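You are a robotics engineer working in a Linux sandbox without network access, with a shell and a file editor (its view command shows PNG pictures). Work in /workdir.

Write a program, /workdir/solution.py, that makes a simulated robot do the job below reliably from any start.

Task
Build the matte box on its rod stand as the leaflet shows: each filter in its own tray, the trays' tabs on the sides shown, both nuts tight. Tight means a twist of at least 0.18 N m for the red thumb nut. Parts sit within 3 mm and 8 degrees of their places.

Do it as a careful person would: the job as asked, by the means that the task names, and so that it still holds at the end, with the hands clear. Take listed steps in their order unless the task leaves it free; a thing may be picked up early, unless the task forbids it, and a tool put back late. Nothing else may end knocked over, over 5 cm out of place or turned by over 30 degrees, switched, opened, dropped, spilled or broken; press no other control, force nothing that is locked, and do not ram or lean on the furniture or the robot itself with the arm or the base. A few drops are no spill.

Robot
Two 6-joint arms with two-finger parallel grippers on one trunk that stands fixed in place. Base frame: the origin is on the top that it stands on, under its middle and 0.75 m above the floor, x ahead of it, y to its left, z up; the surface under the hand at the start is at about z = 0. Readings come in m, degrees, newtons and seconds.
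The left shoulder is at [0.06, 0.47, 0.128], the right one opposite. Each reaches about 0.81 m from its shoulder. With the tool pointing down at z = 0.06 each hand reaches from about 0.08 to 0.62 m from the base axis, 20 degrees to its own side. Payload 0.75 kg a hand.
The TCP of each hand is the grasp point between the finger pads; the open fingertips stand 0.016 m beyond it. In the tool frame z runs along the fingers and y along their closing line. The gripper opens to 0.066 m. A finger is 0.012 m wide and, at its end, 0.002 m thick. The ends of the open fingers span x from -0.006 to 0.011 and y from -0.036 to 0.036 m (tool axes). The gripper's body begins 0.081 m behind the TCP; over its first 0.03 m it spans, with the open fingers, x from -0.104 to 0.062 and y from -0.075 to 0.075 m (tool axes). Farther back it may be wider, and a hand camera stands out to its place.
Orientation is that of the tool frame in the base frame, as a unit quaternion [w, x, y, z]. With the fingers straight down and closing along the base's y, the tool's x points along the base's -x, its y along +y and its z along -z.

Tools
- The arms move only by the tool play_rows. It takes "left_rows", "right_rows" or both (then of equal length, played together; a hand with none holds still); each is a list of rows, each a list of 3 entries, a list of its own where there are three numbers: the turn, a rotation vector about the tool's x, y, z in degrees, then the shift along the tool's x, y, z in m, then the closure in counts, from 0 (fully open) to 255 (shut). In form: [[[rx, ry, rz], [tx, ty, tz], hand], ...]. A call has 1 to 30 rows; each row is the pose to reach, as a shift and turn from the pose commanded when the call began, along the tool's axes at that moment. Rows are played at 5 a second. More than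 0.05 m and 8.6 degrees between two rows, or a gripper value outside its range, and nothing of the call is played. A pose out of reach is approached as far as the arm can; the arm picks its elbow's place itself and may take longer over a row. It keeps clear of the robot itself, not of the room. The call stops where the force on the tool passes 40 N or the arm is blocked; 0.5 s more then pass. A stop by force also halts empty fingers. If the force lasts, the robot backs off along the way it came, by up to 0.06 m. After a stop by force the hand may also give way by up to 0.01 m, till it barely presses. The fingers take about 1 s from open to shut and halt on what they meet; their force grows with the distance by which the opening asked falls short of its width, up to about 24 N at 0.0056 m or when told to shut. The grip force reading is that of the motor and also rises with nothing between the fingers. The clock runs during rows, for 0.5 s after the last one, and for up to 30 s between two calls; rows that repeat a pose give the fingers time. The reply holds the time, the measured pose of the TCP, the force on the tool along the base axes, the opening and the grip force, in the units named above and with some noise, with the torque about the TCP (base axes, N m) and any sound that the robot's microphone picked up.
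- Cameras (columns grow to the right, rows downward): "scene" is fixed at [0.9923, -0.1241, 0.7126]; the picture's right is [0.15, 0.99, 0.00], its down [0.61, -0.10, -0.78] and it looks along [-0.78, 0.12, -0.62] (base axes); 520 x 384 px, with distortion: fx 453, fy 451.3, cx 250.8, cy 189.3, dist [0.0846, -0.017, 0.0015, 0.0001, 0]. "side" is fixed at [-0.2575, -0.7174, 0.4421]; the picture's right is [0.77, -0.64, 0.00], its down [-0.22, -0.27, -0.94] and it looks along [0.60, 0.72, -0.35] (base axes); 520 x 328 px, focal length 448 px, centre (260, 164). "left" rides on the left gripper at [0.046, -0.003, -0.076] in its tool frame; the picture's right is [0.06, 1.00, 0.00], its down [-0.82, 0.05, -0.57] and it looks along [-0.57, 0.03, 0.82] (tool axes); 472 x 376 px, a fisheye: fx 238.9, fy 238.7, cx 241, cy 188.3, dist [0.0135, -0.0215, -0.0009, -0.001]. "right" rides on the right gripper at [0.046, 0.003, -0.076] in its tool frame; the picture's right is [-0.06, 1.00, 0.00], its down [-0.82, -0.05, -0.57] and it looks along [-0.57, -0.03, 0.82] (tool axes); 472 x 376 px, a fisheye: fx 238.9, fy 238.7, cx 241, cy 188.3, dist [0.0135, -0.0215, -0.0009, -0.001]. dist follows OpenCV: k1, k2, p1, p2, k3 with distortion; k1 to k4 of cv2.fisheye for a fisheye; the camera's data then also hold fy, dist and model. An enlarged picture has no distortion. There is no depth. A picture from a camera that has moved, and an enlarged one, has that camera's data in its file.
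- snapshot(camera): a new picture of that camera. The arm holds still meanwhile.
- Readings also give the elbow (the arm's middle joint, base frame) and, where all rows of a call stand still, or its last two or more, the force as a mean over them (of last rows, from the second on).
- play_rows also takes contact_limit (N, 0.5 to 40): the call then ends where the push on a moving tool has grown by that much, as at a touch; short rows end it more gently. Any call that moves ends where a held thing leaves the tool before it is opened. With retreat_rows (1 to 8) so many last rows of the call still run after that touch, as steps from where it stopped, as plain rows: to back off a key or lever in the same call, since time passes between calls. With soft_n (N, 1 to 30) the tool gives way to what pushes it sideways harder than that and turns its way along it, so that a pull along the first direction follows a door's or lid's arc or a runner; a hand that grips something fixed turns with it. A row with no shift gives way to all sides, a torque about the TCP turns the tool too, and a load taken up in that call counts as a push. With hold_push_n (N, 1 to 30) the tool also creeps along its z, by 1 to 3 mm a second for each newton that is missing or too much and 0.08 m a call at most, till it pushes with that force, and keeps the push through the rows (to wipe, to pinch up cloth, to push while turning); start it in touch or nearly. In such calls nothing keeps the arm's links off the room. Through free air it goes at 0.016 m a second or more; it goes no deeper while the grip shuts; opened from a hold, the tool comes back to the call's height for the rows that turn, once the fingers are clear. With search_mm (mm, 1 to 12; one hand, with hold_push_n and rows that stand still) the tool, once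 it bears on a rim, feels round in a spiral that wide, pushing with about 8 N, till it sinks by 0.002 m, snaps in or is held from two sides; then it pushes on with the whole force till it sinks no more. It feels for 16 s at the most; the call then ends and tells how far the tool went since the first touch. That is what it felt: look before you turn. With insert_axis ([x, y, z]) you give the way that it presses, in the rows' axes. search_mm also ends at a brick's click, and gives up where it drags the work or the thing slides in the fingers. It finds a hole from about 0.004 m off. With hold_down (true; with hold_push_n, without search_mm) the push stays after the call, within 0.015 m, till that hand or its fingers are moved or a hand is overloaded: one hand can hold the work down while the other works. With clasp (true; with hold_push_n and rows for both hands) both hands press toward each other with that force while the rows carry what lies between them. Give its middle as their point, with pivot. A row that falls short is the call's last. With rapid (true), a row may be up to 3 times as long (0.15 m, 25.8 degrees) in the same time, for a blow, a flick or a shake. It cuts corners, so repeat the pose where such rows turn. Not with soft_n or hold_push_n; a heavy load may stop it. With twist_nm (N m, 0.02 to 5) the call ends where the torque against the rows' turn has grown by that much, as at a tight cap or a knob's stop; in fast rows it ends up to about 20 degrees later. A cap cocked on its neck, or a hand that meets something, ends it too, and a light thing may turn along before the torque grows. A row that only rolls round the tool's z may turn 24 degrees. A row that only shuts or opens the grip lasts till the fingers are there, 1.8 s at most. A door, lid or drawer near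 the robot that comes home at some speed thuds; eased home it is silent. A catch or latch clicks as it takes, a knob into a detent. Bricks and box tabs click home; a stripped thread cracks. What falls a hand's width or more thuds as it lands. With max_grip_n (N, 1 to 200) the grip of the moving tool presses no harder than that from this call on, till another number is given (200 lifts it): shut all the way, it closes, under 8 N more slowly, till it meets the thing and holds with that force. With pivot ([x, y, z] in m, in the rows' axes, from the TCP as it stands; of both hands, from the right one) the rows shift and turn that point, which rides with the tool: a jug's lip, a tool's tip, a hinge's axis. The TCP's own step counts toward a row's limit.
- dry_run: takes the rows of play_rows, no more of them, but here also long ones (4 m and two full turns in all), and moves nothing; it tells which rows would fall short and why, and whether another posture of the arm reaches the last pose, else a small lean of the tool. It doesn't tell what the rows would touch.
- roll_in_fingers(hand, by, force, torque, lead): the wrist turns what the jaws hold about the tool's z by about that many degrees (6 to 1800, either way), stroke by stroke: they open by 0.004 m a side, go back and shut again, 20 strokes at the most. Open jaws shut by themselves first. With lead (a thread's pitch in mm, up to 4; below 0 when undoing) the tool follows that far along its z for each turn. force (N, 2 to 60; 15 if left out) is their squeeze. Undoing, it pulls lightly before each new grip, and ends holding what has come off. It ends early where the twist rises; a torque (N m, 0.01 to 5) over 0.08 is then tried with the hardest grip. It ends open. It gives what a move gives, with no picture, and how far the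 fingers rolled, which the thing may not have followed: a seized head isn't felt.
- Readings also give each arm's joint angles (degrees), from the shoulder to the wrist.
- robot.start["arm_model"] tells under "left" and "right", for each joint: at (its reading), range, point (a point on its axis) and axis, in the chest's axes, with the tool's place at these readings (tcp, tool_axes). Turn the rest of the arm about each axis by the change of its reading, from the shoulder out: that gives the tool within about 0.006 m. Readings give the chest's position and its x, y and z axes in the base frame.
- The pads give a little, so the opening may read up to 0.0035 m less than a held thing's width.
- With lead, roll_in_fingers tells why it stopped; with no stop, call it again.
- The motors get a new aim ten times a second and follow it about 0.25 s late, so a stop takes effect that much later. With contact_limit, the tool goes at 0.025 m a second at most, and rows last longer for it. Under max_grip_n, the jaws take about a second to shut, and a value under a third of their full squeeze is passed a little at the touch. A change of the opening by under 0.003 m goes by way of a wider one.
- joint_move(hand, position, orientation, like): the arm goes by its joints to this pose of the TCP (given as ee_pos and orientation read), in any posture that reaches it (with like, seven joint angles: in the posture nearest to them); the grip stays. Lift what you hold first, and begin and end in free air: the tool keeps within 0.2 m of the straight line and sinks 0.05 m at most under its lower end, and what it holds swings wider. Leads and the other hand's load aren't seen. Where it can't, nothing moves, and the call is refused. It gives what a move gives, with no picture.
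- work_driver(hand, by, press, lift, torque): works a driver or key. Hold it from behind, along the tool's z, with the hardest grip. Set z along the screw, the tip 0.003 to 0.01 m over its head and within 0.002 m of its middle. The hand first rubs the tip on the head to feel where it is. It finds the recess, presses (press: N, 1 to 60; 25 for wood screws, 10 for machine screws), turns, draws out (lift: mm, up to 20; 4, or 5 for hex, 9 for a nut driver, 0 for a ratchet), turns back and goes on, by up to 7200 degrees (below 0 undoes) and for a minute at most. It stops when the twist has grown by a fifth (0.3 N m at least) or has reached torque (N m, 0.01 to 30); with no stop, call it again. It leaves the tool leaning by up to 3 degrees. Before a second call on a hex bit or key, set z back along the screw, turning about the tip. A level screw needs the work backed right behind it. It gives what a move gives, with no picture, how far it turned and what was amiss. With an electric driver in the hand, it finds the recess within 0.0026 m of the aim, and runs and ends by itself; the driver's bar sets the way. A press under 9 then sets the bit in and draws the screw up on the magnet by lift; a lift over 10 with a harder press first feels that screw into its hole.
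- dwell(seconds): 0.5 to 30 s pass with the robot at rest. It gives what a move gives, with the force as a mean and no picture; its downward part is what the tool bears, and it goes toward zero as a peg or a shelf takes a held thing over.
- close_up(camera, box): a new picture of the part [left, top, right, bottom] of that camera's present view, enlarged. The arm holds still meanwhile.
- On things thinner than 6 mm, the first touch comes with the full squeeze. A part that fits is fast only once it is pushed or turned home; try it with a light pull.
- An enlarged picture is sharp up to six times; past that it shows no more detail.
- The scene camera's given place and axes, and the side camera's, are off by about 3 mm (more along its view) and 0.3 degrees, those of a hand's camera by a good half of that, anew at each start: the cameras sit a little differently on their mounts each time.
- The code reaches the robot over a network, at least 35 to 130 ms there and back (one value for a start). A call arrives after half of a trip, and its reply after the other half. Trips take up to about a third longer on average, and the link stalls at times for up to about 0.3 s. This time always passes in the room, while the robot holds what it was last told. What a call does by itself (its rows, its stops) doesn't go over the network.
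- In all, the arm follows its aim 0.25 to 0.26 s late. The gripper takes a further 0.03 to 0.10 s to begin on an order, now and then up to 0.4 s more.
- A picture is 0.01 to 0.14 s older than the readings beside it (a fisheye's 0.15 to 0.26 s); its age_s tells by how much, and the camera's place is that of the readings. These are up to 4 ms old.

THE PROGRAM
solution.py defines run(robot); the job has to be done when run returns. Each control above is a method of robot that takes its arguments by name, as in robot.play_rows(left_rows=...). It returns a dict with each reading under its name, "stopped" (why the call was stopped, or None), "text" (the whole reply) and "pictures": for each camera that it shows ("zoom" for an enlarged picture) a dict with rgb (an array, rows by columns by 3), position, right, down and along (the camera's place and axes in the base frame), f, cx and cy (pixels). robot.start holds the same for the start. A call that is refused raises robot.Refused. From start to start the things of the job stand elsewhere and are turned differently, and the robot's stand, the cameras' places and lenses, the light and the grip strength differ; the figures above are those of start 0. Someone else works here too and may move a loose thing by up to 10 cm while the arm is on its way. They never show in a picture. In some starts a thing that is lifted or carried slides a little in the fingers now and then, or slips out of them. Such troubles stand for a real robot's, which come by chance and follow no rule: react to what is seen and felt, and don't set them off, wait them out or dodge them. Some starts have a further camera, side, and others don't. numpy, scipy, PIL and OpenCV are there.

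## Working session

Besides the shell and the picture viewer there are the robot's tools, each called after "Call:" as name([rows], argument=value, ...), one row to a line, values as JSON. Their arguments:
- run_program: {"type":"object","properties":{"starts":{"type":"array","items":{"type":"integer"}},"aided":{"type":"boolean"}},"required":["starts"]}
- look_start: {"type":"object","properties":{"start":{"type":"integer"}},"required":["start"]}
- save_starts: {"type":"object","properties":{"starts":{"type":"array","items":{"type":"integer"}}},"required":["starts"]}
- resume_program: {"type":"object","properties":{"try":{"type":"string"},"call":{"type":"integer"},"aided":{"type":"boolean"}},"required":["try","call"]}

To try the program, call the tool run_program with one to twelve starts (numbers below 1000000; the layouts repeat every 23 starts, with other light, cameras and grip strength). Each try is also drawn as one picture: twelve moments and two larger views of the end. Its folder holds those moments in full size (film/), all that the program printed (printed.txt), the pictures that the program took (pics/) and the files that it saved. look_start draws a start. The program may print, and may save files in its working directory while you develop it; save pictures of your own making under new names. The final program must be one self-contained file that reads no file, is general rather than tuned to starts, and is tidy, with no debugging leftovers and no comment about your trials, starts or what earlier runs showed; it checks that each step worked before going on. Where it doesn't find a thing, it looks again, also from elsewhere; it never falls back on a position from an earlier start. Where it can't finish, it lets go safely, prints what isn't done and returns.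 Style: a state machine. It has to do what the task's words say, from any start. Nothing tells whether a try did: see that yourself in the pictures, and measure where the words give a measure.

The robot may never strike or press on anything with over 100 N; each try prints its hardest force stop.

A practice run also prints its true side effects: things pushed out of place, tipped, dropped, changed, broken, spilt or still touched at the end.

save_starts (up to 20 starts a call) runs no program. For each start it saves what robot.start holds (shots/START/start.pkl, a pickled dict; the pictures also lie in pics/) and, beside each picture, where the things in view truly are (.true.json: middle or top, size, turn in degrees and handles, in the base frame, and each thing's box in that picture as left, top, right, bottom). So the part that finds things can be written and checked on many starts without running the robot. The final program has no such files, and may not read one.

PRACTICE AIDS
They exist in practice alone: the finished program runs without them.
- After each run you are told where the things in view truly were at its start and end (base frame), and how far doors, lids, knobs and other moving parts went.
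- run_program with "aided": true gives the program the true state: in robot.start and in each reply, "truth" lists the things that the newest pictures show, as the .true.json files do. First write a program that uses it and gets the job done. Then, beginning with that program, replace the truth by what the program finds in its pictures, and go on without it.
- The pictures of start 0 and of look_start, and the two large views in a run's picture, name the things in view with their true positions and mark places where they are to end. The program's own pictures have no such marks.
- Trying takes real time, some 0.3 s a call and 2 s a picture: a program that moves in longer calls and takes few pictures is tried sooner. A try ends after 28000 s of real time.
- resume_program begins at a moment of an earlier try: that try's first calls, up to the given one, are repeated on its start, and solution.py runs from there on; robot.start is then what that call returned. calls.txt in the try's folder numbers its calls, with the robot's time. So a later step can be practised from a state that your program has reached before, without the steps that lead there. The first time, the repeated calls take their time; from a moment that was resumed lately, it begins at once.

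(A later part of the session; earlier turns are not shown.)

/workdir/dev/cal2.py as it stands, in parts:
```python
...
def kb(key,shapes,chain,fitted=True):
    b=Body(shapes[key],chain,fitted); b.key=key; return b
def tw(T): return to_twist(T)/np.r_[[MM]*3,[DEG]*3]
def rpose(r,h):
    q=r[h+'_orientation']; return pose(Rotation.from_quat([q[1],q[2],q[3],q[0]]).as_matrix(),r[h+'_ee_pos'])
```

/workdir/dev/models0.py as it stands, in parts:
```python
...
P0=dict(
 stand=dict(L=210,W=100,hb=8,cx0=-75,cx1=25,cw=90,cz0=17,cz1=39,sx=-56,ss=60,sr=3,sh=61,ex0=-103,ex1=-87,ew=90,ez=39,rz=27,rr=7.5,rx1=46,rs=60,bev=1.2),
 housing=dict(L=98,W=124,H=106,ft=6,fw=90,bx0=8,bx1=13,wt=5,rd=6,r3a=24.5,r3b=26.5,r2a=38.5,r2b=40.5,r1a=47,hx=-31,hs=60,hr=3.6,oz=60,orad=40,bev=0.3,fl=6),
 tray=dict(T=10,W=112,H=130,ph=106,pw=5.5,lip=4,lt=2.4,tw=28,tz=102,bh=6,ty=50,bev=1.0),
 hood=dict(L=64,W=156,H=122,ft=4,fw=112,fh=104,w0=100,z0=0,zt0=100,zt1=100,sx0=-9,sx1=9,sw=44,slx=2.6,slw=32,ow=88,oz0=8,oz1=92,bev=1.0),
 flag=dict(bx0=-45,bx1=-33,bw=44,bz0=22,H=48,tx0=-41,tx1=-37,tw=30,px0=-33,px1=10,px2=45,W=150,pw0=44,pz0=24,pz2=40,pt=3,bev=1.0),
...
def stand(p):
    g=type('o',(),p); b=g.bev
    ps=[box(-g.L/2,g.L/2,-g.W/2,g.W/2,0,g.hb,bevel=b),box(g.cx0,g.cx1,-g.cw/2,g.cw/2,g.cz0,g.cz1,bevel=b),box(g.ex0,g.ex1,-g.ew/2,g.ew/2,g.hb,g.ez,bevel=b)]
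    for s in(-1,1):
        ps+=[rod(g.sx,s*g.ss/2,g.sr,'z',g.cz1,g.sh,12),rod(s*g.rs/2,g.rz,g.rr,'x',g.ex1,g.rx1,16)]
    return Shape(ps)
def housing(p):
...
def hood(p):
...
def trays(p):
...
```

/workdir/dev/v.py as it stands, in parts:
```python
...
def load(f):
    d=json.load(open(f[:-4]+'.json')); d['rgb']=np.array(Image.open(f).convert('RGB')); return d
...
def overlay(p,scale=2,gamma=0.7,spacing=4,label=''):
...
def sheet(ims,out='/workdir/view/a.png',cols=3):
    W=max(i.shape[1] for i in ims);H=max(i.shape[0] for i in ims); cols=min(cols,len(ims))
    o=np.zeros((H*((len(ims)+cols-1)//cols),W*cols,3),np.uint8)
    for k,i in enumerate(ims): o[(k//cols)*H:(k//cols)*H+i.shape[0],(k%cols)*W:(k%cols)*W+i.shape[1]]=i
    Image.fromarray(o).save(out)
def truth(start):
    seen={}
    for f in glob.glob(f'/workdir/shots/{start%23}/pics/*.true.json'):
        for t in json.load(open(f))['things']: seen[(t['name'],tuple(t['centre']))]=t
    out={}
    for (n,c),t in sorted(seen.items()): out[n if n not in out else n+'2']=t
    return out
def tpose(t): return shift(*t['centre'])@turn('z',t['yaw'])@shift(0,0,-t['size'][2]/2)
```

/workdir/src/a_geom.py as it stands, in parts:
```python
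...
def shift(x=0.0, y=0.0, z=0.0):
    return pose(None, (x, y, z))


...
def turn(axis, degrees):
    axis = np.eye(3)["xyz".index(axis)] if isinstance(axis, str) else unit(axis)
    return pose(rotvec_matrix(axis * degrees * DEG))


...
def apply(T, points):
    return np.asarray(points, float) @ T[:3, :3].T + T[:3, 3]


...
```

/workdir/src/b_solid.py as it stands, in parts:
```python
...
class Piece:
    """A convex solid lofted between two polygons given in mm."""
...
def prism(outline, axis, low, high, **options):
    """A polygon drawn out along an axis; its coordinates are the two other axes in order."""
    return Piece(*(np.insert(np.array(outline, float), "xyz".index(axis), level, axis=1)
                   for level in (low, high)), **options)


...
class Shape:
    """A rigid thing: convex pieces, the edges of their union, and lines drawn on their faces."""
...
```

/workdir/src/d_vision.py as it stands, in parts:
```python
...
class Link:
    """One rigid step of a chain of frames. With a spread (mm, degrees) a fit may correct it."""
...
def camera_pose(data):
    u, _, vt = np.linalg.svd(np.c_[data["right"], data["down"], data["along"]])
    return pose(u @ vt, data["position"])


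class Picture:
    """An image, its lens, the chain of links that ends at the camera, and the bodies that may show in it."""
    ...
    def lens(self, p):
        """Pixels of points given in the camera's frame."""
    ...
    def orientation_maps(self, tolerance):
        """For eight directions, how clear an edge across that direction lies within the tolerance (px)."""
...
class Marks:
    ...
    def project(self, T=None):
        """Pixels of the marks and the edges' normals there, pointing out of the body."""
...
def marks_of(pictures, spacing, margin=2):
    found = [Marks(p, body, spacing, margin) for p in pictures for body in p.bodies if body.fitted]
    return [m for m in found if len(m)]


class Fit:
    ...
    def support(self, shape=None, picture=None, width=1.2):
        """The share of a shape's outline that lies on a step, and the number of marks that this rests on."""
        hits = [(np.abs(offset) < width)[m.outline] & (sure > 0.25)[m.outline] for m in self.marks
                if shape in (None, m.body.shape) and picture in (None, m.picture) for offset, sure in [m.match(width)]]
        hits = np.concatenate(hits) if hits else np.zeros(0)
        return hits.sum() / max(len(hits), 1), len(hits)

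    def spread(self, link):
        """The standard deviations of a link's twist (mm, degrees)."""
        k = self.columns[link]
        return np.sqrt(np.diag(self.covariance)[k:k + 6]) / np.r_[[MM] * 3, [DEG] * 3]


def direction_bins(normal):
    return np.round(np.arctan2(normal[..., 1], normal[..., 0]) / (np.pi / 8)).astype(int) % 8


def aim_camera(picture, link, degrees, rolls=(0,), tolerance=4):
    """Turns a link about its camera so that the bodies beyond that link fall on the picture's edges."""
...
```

View /workdir/view/a.png

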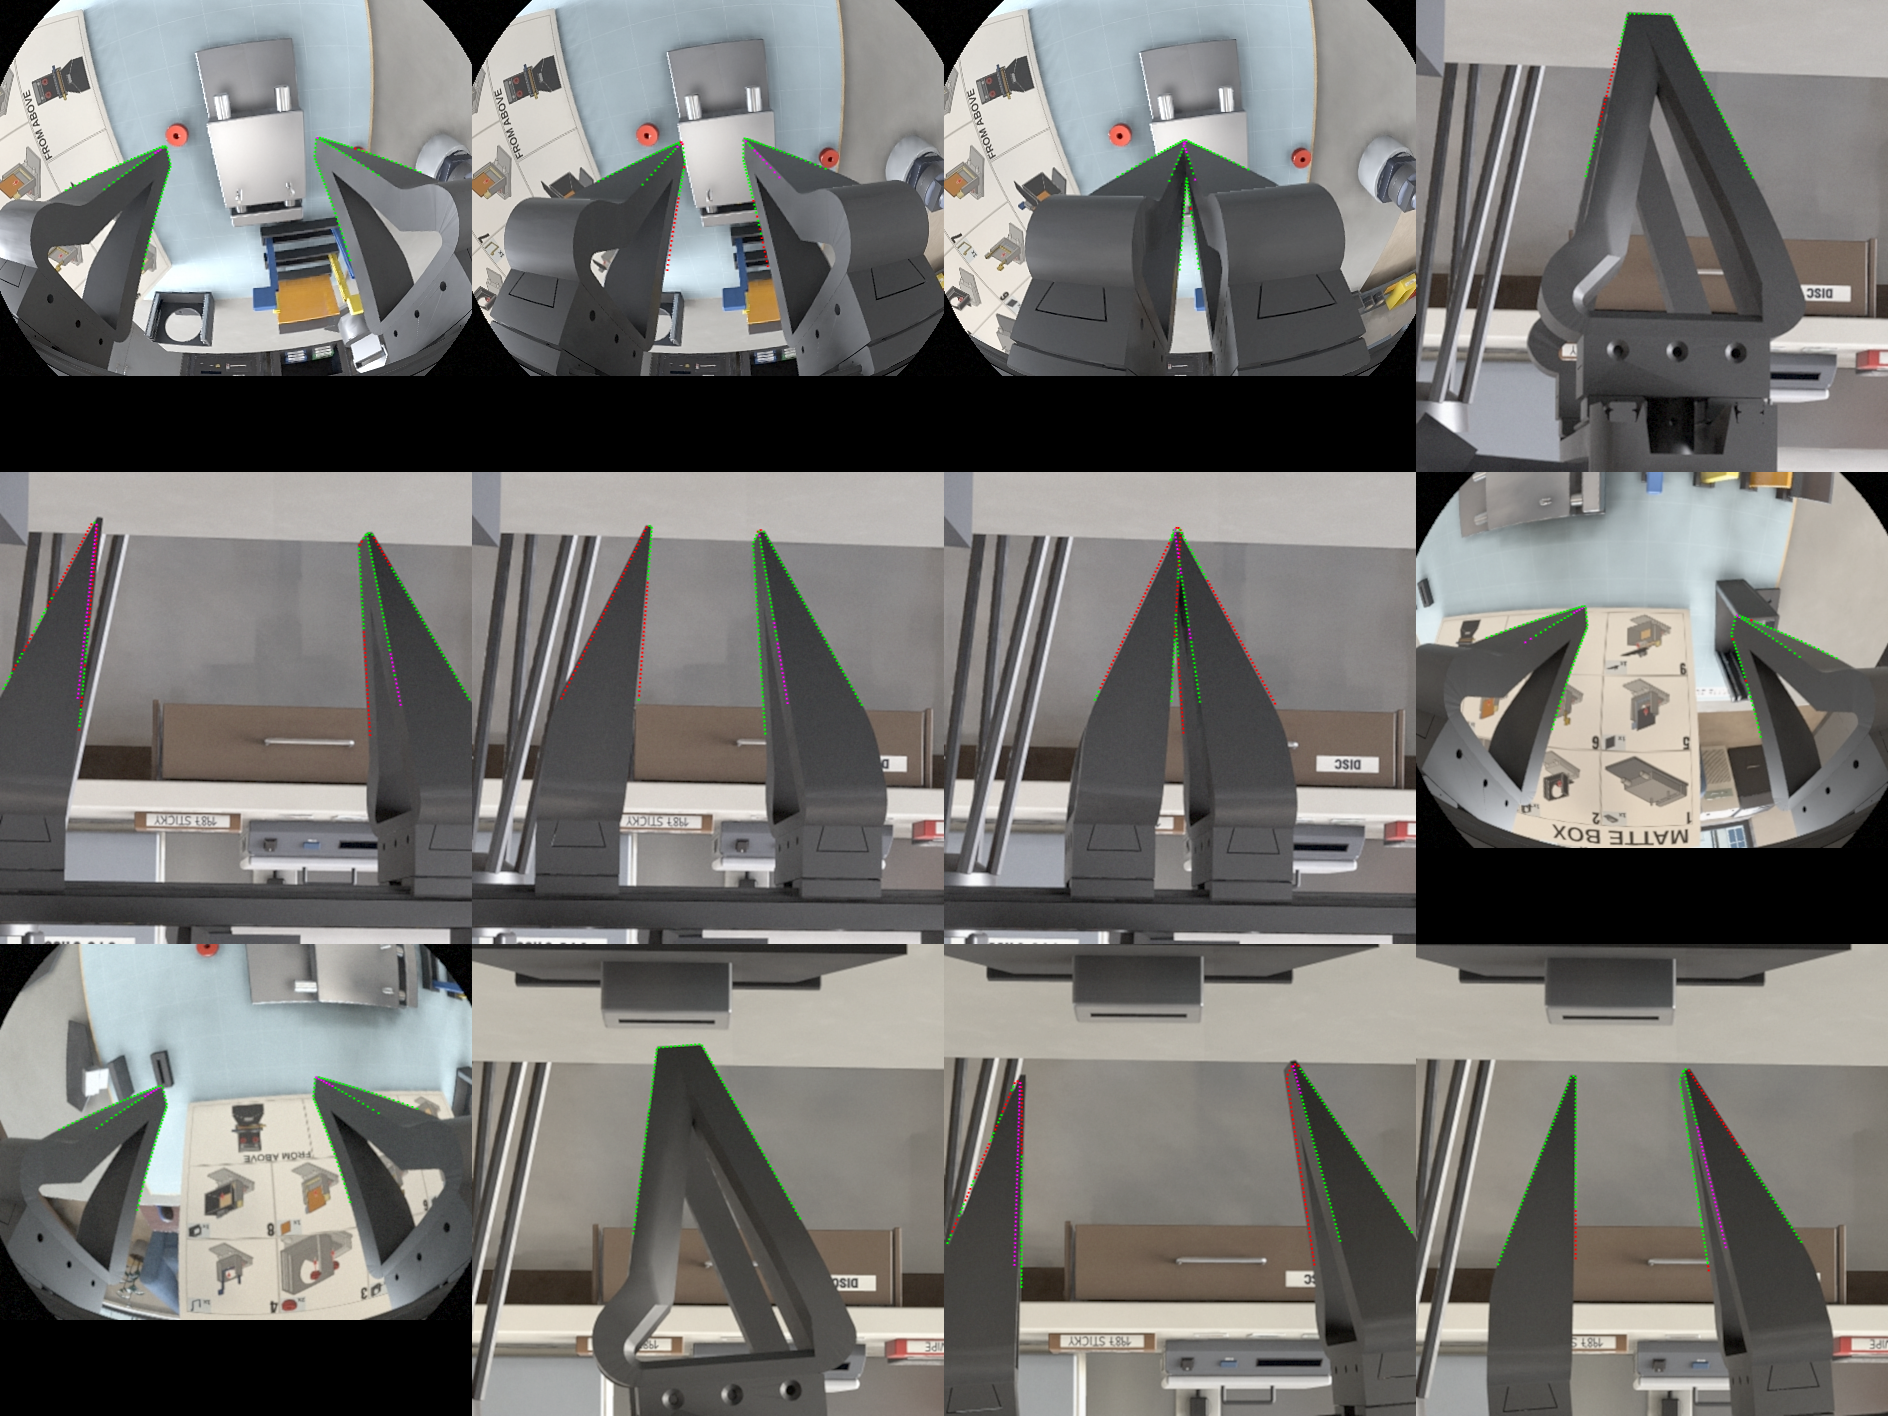

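```bash
cd /workdir
cat > dev/m1.py <<'EOF'
exec(open('/workdir/dev/cal2.py').read()); exec(open('/workdir/dev/models0.py').read())
P0['stand'].update(L=210,W=100,hb=12,cx0=-74,cx1=32,cw=96,cz0=19,cz1=41.7,sx=-50.3,ss=56,sr=3,sh=61,ex0=-105,ex1=-86,ew=89.5,ez=41,rz=30,rr=7.5,rx1=55.3,rs=60,bev=2)
P0['housing'].update(ft=6,fw=92,bx0=8.7,bx1=13.6,wt=4.8,rd=7,r3a=25.1,r3b=27.6,r2a=39,r2b=41.5,r1a=46.5,hx=-32,hs=56,hr=3.5,oz=59,orad=40,fl=6)
P0['tray'].update(pw=5,lip=4.7,lt=2.3,tw=27,ty=51,tz=102,bh=5.4)
P0['board'].update(rl=124,rw=21.4,rh=20,rt=5,fl=112,fw=15.4,fh=20,ft=5)
P0['hood'].update(ft=3.6,fw=112,fh=100,w0=92,zt0=98,zt1=108,sx0=-7.8,sx1=11.4,slx=2.25,slw=33,ow=87)
PF=dict(tz=16,tx0=-0.7,tx1=9.2,ti=-0.76,to=0.3, zm=-30,mx0=-16.2,mx1=18.3,mi=3.25,mo=20.4, zb=-62,bx0=-32,bx1=22,bi=5,bo=27, cx=19,cz=-52,cr=13)
def fingers(p):
    g=type('o',(),p); out={}
    for s,k in((1,'fp'),(-1,'fm')):
        r=lambda z,x0,x1,i,o:[(x0,s*i,z),(x1,s*i,z),(x1,s*o,z),(x0,s*o,z)]
        A,B,C=r(g.tz,g.tx0,g.tx1,g.ti,g.to),r(g.zm,g.mx0,g.mx1,g.mi,g.mo),r(g.zb,g.bx0,g.bx1,g.bi,g.bo)
        out[k]=Shape([Piece(A,B),Piece(B,C,drawn=False),rod(g.cx,g.cz,g.cr,'y',s*g.bi,s*g.bo,12,drawn=False),box(-32,22,s*5,s*27,-81,-62,drawn=False)])
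    return out
FS=fingers(PF)
def fb(w,pre=[],fitted=True): return [kb('fp',FS,pre+[Link(shift(0,w/2,0))],fitted),kb('fm',FS,pre+[Link(shift(0,-w/2,0))],fitted)]
def mount(c,M0,w=0.066):
    l=Link(M0,((1.4,1.4,2.5),0.17)); p=Picture(c,[l],fb(w))
    m=marks_of([p],3); maps=p.orientation_maps(4); best=(-9,None); T0=l.expected
    bins=[direction_bins(x.project()[1]) for x in m]
    for dx in range(-5,6,1):
      for dy in range(-5,6,1):
        for dz in(-4,0,4):
            T=T0@shift(dx*MM,dy*MM,dz*MM); sc=0
            for x,b in zip(m,bins):
                uv=(p.lens(apply(inv(T)@x.body.T,x.points))+.5).astype(int); sc+=(maps[b,uv[:,1],uv[:,0]]*x.outline).sum()
            if sc>best[0]: best=(sc,T)
    l.T=best[1]; Fit([p],widths=(3,2,1,1),spacing=3); return l.T
PB=dict(bx=260,by=340,lx0=65,lx1=165,lz=262,ly=210,lt=3)
def boardshape(p):
    g=type('o',(),p)
    return Shape([box(-g.bx,g.bx,-g.by,g.by,-11,0),prism([(g.lx0,0),(g.lx0+g.lt,0),(g.lx1+g.lt,g.lz),(g.lx1,g.lz)],'y',-g.ly,g.ly)])
SH=dict(stand=stand(P0['stand']),trays=trays({**P0['tray'],**P0['board']}),board=boardshape(PB),housing=housing(P0['housing']),hood=hood(P0['hood']))
def world(s):
    t=truth(s); b=t['matte box kit board']['centre']; B=Link(shift(b[0],b[1],0.011))
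    return [kb('board',SH,[B]),kb('trays',SH,[B]),kb('stand',SH,[B,Link(shift(-.110,-.005,0)@turn('z',-90))]),
            kb('housing',SH,[Link(tpose(t['filter housing']))],False),kb('hood',SH,[Link(tpose(t['lens hood']))],False)]
EOF
cat > /tmp/t3.py <<'EOF'
exec(open('/workdir/dev/m1.py').read())
import time
out={}; ims=[]
for s in (0,12,16):
    recs,am=pickle.load(open(f'/workdir/runs/011_start{s}/recs.pkl','rb'))
    st=pickle.load(open(f'/workdir/shots/{s}/start.pkl','rb')); W=world(s)
    M0={h:inv(rpose(st,h))@camera_pose(st['pictures'][h]) for h in('left','right')}
    M={h:mount(st['pictures'][h],M0[h]) for h in M0}
    rows=[]
    for h,r,c,cmd in recs:
        t0=time.time()
        Tr=camera_pose(c)@inv(M0[h]); tool=Link(Tr,(10,4))
        p=Picture(c,[tool,Link(M[h])],W+fb(r[h+'_width'],[tool],False))
        sc=aim_camera(p,tool,8,rolls=(-6,-3,0,3,6),tolerance=6)
        f=Fit([p],widths=(6,4,3,2,1.5,1),spacing=6)
        e=tw(inv(Tr)@tool.T); sup=f.support(SH['stand']),f.support(SH['trays'])
        print(s,h,round(sc,2),np.round(sup[0][0],2),np.round(sup[1][0],2),e.round(1),f.spread(tool).round(1)[:3],round(time.time()-t0,2))
        rows.append((h,r,Tr,tool.T,f.covariance,sup,cmd))
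        if len(rows) in(1,8,25,30): ims.append(overlay(p,1))
    out[s]=(rows,am)
pickle.dump(out,open('/tmp/fits.pkl','wb')); sheet(ims,cols=4)
EOF
python3 /tmp/t3.py
```

```text
0 right 0.51 0.81 0.91 [ 3.1 -3.9 -2.3 -0.8  2.3  4.4] [0.4 0.6 0.5] 0.3
0 right 0.46 0.76 0.95 [ 3.6 -4.2 -2.2 -1.   2.2  4.4] [0.5 0.7 0.5] 0.15
0 right 0.53 0.82 1.0 [ 5.2 -5.2 -1.8 -1.2  1.8  4.2] [0.9 0.8 0.5] 0.14
0 right 0.49 0.6 0.84 [-8.2 -1.5 -2.9  2.3 -0.6  4.6] [0.4 0.6 0.5] 0.16
0 right 0.46 0.79 0.91 [ 3.1 -0.7 -4.2  0.4  2.3  4.9] [0.7 1.  0.9] 0.16
0 right 0.47 0.82 0.87 [ 2.9 -0.2 -3.  -2.1  1.3  4.4] [0.5 1.2 0.9] 0.15
0 right 0.49 0.82 0.95 [-0.4 -7.5 -2.8  1.1  1.9  4.4] [0.6 0.7 0.6] 0.17
0 right 0.5 0.64 0.87 [ 2.1 -4.4 -4.   0.4  2.2  4.7] [0.7 0.9 0.8] 0.15
0 right 0.5 0.88 0.87 [ 5.  -0.3  3.4 -2.3  2.2  4.7] [0.6 0.7 0.5] 0.17
0 right 0.53 0.72 0.9 [-6.3 -2.6 -2.5  2.5 -0.   4.8] [0.6 0.8 0.6] 0.15
0 right 0.49 0.8 0.91 [ 4.5 -3.8 -2.6 -1.2  2.   4.6] [0.5 0.7 0.6] 0.16
0 right 0.48 0.66 0.62 [ 4.  -6.1 -8.8  1.   2.7  2.6] [0.8 1.  1. ] 0.15
0 right 0.47 0.78 0.94 [ 1.3 -3.6 -5.8  0.2  2.6  4.3] [0.7 0.9 0.8] 0.15
0 right 0.51 0.89 0.89 [ 2.8 -1.1 -1.6 -2.   1.5  4.4] [0.5 0.9 0.7] 0.16
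0 right 0.52 0.78 0.91 [ 4.  -4.1 -3.4 -1.2  2.3  4.4] [0.5 0.7 0.6] 0.16
0 right 0.51 0.88 0.87 [-7.4 -2.  -4.3  2.7 -0.1  4.7] [0.6 0.9 0.8] 0.15
0 right 0.47 0.89 0.91 [ 3.1 -2.3 -2.  -2.1  1.5  4.2] [0.5 0.8 0.7] 0.17
0 right 0.44 0.87 0.78 [  6.2 -10.8  -1.3   1.    2.1   4.2] [0.6 0.7 0.5] 0.16
0 right 0.46 0.86 0.82 [ 1.9 -5.  -2.5  0.6  1.9  5.3] [0.7 0.7 0.5] 0.16
0 left 0.5 0.81 0.91 [-2.  -7.  -2.1  1.4 -1.7  0.8] [0.4 0.6 0.4] 0.17
0 left 0.49 0.88 0.87 [-1.9 -0.2 -3.2 -1.4 -1.2  0.4] [0.4 0.5 0.5] 0.17
0 left 0.53 0.72 0.82 [ 5.3 -5.5 -2.7  2.1  0.5  0.5] [1.  0.7 0.8] 0.16
0 left 0.52 0.71 0.83 [ 0.7 -8.4 -1.   1.8 -1.   0.7] [0.7 0.7 0.6] 0.16
0 left 0.47 0.86 0.84 [-4.3 -2.7 -2.5  0.3 -2.3  0.9] [0.3 0.6 0.5] 0.16
0 left 0.51 0.84 0.91 [-2.5 -0.2 -2.4 -1.3 -1.4  0.4] [0.3 0.4 0.4] 0.17
0 left 0.44 0.81 0.88 [-3.7 -5.1 -3.2  0.  -2.3  0.3] [0.2 0.4 0.3] 0.17
0 left 0.52 0.94 0.82 [ 3.2 -6.5 -2.8  2.   0.6  0.3] [0.5 0.4 0.5] 0.17
0 left 0.52 0.88 0.9 [-4.4 -2.  -2.4 -0.9 -1.9  0.5] [0.3 0.4 0.4] 0.17
0 left 0.52 0.68 0.8 [ 5.8 -7.6 -4.   2.   0.4  0.5] [0.4 0.3 0.5] 0.18
0 left 0.54 0.83 0.9 [-4.2 -4.  -2.3 -0.3 -2.1  0.6] [0.3 0.4 0.4] 0.17
0 left 0.56 0.91 0.91 [-3.2 -5.4 -1.7  0.9 -1.9  0.9] [0.3 0.6 0.5] 0.18
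0 left 0.49 0.8 0.84 [-3.6 -2.5 -2.1 -1.  -1.8  0.4] [0.2 0.4 0.4] 0.17
0 left 0.49 0.89 0.9 [-4.  -2.9 -2.7 -0.3 -2.2  0.6] [0.4 0.6 0.5] 0.16
0 left 0.53 0.68 0.88 [ 2.6 -5.1 -7.3  2.3  2.1  0.6] [0.7 0.7 0.8] 0.16
0 left 0.53 0.74 0.8 [ 1.  -6.5 -2.3  2.2  0.7  0.4] [0.4 0.3 0.4] 0.17
12 right 0.43 0.59 0.86 [ 6.9  0.7 -7.2 -4.7 -1.4  2.4] [0.5 0.6 0.5] 0.16
12 right 0.4 0.65 0.82 [ 8.3  0.3 -6.8 -4.9 -1.7  2.4] [0.6 0.8 0.6] 0.15
12 right 0.47 0.68 0.0 [ 9.4 -1.1 -7.4 -5.2 -1.9  2.9] [1.  1.  0.7] 0.14
12 right 0.47 0.76 0.82 [-6.9 -6.8 -4.7  3.   4.8  2.1] [0.4 0.5 0.4] 0.16
12 right 0.42 0.71 0.73 [ 8.2 -1.1 -7.9 -5.  -0.3  1.6] [0.8 0.9 0.8] 0.16
12 right 0.47 0.75 0.78 [ -4.3  -2.4 -13.8  -2.6  -3.2   2.5] [0.6 1.4 1. ] 0.17
12 right 0.46 0.71 0.88 [ 8.4 -3.9 -7.7 -3.2  2.5  3. ] [0.6 0.7 0.6] 0.17
12 right 0.44 0.65 0.83 [ 9.6 -0.2 -9.  -4.8  1.   1.7] [0.8 1.1 1. ] 0.16
12 right 0.44 0.88 0.74 [11.4  0.6 -5.9 -3.9 -2.7  0.2] [0.7 0.7 0.6] 0.17
12 right 0.46 0.74 0.84 [ -0.9  -7.7 -10.9   0.6   4.9   1.5] [0.7 0.8 0.6] 0.16
12 right 0.45 0.83 0.78 [11.1  1.3 -5.3 -4.8 -1.7  0.8] [0.5 0.8 0.6] 0.17
12 right 0.42 0.67 0.87 [ 7.8 -0.1 -7.4 -4.2  1.6  3.2] [0.7 0.9 0.9] 0.16
12 right 0.45 0.8 0.8 [ 5.4  2.4 -8.3 -4.2  0.5  3.4] [0.8 0.9 1.1] 0.16
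12 right 0.45 0.81 0.79 [-0.9  0.2 -8.1 -3.4 -3.4  3.2] [0.8 1.  0.8] 0.16
12 right 0.47 0.79 0.72 [ 5.3  1.7 -9.5 -4.8 -1.   3.3] [0.5 0.7 0.6] 0.16
12 right 0.47 0.76 0.77 [-1.1 -6.  -9.8  1.4  4.8  2.3] [0.6 0.7 0.6] 0.16
12 right 0.43 0.79 0.8 [ 2.6  1.6 -7.4 -3.7 -3.4  2.7] [0.5 0.8 0.7] 0.16
12 right 0.44 0.87 0.68 [  9.5 -11.3  -8.4  -3.6   2.   -0.3] [0.7 0.8 0.6] 0.16
12 right 0.46 0.75 0.7 [ 9.5 -6.8 -7.9 -4.5  1.2  0.1] [0.6 0.7 0.5] 0.17
12 left 0.47 0.79 0.93 [-6.1 -7.2 -5.4 -1.3 -3.4 -1.2] [0.4 0.6 0.4] 0.17
12 left 0.47 0.88 0.84 [-2.6  3.4 -2.5 -2.7  1.7 -0.2] [0.4 0.5 0.5] 0.16
12 left 0.52 0.7 0.86 [ 5.6 -6.5 -3.2  2.7 -2.1 -1.4] [0.8 0.7 0.7] 0.16
12 left 0.44 0.84 0.86 [-3.9 -9.7 -4.6 -1.  -3.3 -2.1] [0.7 0.8 0.6] 0.16
12 left 0.42 0.83 0.82 [-9.1 -2.8 -6.9 -2.9 -2.2 -1.8] [0.3 0.6 0.5] 0.16
12 left 0.5 0.83 0.9 [-4.8  3.3 -1.8 -2.8  1.1 -0. ] [0.3 0.4 0.4] 0.17
12 left 0.42 0.92 0.89 [-9.9 -2.7 -5.4 -2.2 -2.3  0.3] [0.2 0.3 0.4] 0.17
12 left 0.51 0.89 0.84 [ 4.  -7.7 -3.7  2.4 -2.4 -0.7] [0.5 0.4 0.5] 0.17
12 left 0.49 0.84 0.91 [-8.9  3.4 -5.6 -3.4 -0.1 -0.7] [0.3 0.5 0.4] 0.16
12 left 0.46 0.79 0.86 [  0.6 -12.7  -8.8   2.6  -2.9  -0.2] [0.3 0.3 0.3] 0.18
12 left 0.5 0.81 0.89 [-9.1  0.2 -5.9 -3.4 -1.3 -0.6] [0.3 0.4 0.4] 0.16
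12 left 0.53 0.94 0.89 [-7.7 -3.5 -5.6 -2.2 -2.7 -1.3] [0.3 0.6 0.5] 0.17
12 left 0.47 0.77 0.88 [-6.2  2.  -2.8 -3.2  0.   0.2] [0.2 0.4 0.4] 0.17
12 left 0.48 0.82 0.87 [-8.9  0.3 -5.4 -3.2 -1.1 -0.8] [0.4 0.6 0.5] 0.16
12 left 0.48 0.67 0.85 [ 4.1 -8.2 -5.6  3.1 -1.4 -1.2] [0.6 0.6 0.5] 0.16
12 left 0.51 0.79 0.82 [ 1.9 -8.  -2.9  1.8 -2.8 -0.7] [0.5 0.3 0.4] 0.17
16 right 0.5 0.71 0.84 [ 5.9  0.3 -6.6 -5.4 -1.4  1.7] [0.4 0.5 0.5] 0.16
16 right 0.5 0.66 0.86 [ 5.6  1.2 -6.4 -5.2 -1.4  2. ] [0.5 0.7 0.5] 0.16
16 right 0.54 0.74 0.28 [-6.   1.  -7.8 -5.   3.2  0.4] [0.6 1.  0.6] 0.15
16 right 0.48 0.48 0.85 [-3.  -9.8 -0.6  2.6  4.9  1.5] [0.4 0.8 0.7] 0.16
16 right 0.47 0.78 0.88 [ 5.9  0.4 -5.6 -5.  -1.3  0.5] [0.7 0.9 0.8] 0.16
16 right 0.47 0.81 0.84 [-1.1 -2.3 -8.9 -2.3 -4.8  2.3] [0.6 1.2 1. ] 0.15
16 right 0.48 0.8 0.9 [ 7.2 -2.6 -5.8 -4.   2.5  2.3] [0.6 0.7 0.6] 0.17
16 right 0.48 0.59 0.9 [ 6.3  3.  -5.7 -5.1 -0.3  1. ] [0.7 1.  0.9] 0.15
16 right 0.47 0.9 0.92 [ 8.9 -2.  -4.4 -4.2 -2.3 -1.3] [0.6 0.8 0.5] 0.16
16 right 0.49 0.81 0.87 [-2.  -6.7 -8.8 -0.4  5.4  0.3] [0.7 0.9 0.7] 0.15
16 right 0.49 0.81 0.9 [ 7.8 -0.9 -2.4 -4.8 -2.3 -0.7] [0.5 0.7 0.5] 0.16
16 right 0.46 0.82 0.88 [ 5.4  5.1 -6.9 -3.9  0.5  2.6] [0.6 0.8 0.8] 0.15
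16 right 0.46 0.82 0.92 [ 1.9  1.7 -9.8 -4.5 -0.6  2.8] [0.7 0.9 1. ] 0.15
16 right 0.51 0.84 0.87 [ 0.1 -2.5 -8.7 -3.1 -4.4  2.2] [0.6 0.9 0.7] 0.15
16 right 0.5 0.76 0.86 [ 2.8  0.  -7.9 -5.  -2.1  2.4] [0.5 0.6 0.6] 0.16
16 right 0.49 0.74 0.87 [-1.7 -5.  -7.6  0.8  5.8  1.4] [0.6 0.9 0.7] 0.15
16 right 0.47 0.86 0.87 [ 1.8 -1.  -6.3 -3.5 -4.4  1.6] [0.5 0.8 0.7] 0.16
16 right 0.49 0.83 0.88 [ 9.4 -9.3 -5.5 -4.4  0.7 -1.6] [0.6 0.7 0.5] 0.16
16 right 0.48 0.86 0.86 [10.  -4.6 -7.6 -4.5  1.  -0.6] [0.5 0.7 0.5] 0.16
16 left 0.46 0.7 0.93 [-8.7 -2.6 -4.1 -4.4 -1.8  2.4] [0.4 0.6 0.4] 0.17
16 left 0.46 0.9 0.89 [-0.7  3.9  0.6 -1.4  5.   4.1] [0.4 0.5 0.6] 0.16
16 left 0.51 0.8 0.87 [-0.1 -8.1 -1.   0.5 -4.6  1.8] [0.8 0.7 0.6] 0.16
16 left 0.54 0.6 0.85 [-3.9 -8.9 -0.6 -1.6 -3.4  0.8] [1.  0.6 0.6] 0.15
16 left 0.54 0.81 0.85 [-4.6 -8.6 -1.1 -1.9 -3.4  0.8] [0.8 0.6 0.6] 0.16
16 left 0.47 0.97 0.94 [-2.5  4.3  1.9 -1.8  4.6  4.4] [0.3 0.4 0.4] 0.17
16 left 0.42 0.9 0.94 [-7.9  1.5 -1.  -4.3  1.1  5.6] [0.2 0.3 0.3] 0.17
16 left 0.52 0.81 0.84 [-4.2 -7.5 -0.6 -0.5 -4.3  3.3] [0.4 0.3 0.4] 0.17
16 left 0.49 0.89 0.88 [-6.   6.7 -3.9 -3.1  3.6  3.3] [0.3 0.4 0.4] 0.17
16 left 0.52 0.5 0.86 [ -6.7 -12.6  -7.5   0.4  -4.6   5. ] [0.4 0.4 0.5] 0.17
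16 left 0.5 0.8 0.9 [-7.3  5.2 -4.8 -4.4  2.5  3.8] [0.3 0.4 0.4] 0.17
16 left 0.51 0.94 0.94 [-8.6  1.4 -6.2 -4.9 -0.2  2.1] [0.3 0.7 0.5] 0.17
16 left 0.44 0.85 0.94 [-4.   4.5 -0.2 -3.   3.8  5. ] [0.2 0.4 0.4] 0.17
16 left 0.49 0.73 0.92 [-7.6  3.3 -2.9 -4.1  2.2  2.7] [0.4 0.6 0.5] 0.16
16 left 0.48 0.61 0.87 [-1.1 -8.5 -8.5  1.6 -3.3  2.9] [0.7 0.7 0.9] 0.16
16 left 0.55 0.97 0.84 [-5.3 -7.  -0.4 -1.4 -4.   3. ] [0.4 0.3 0.4] 0.17
```

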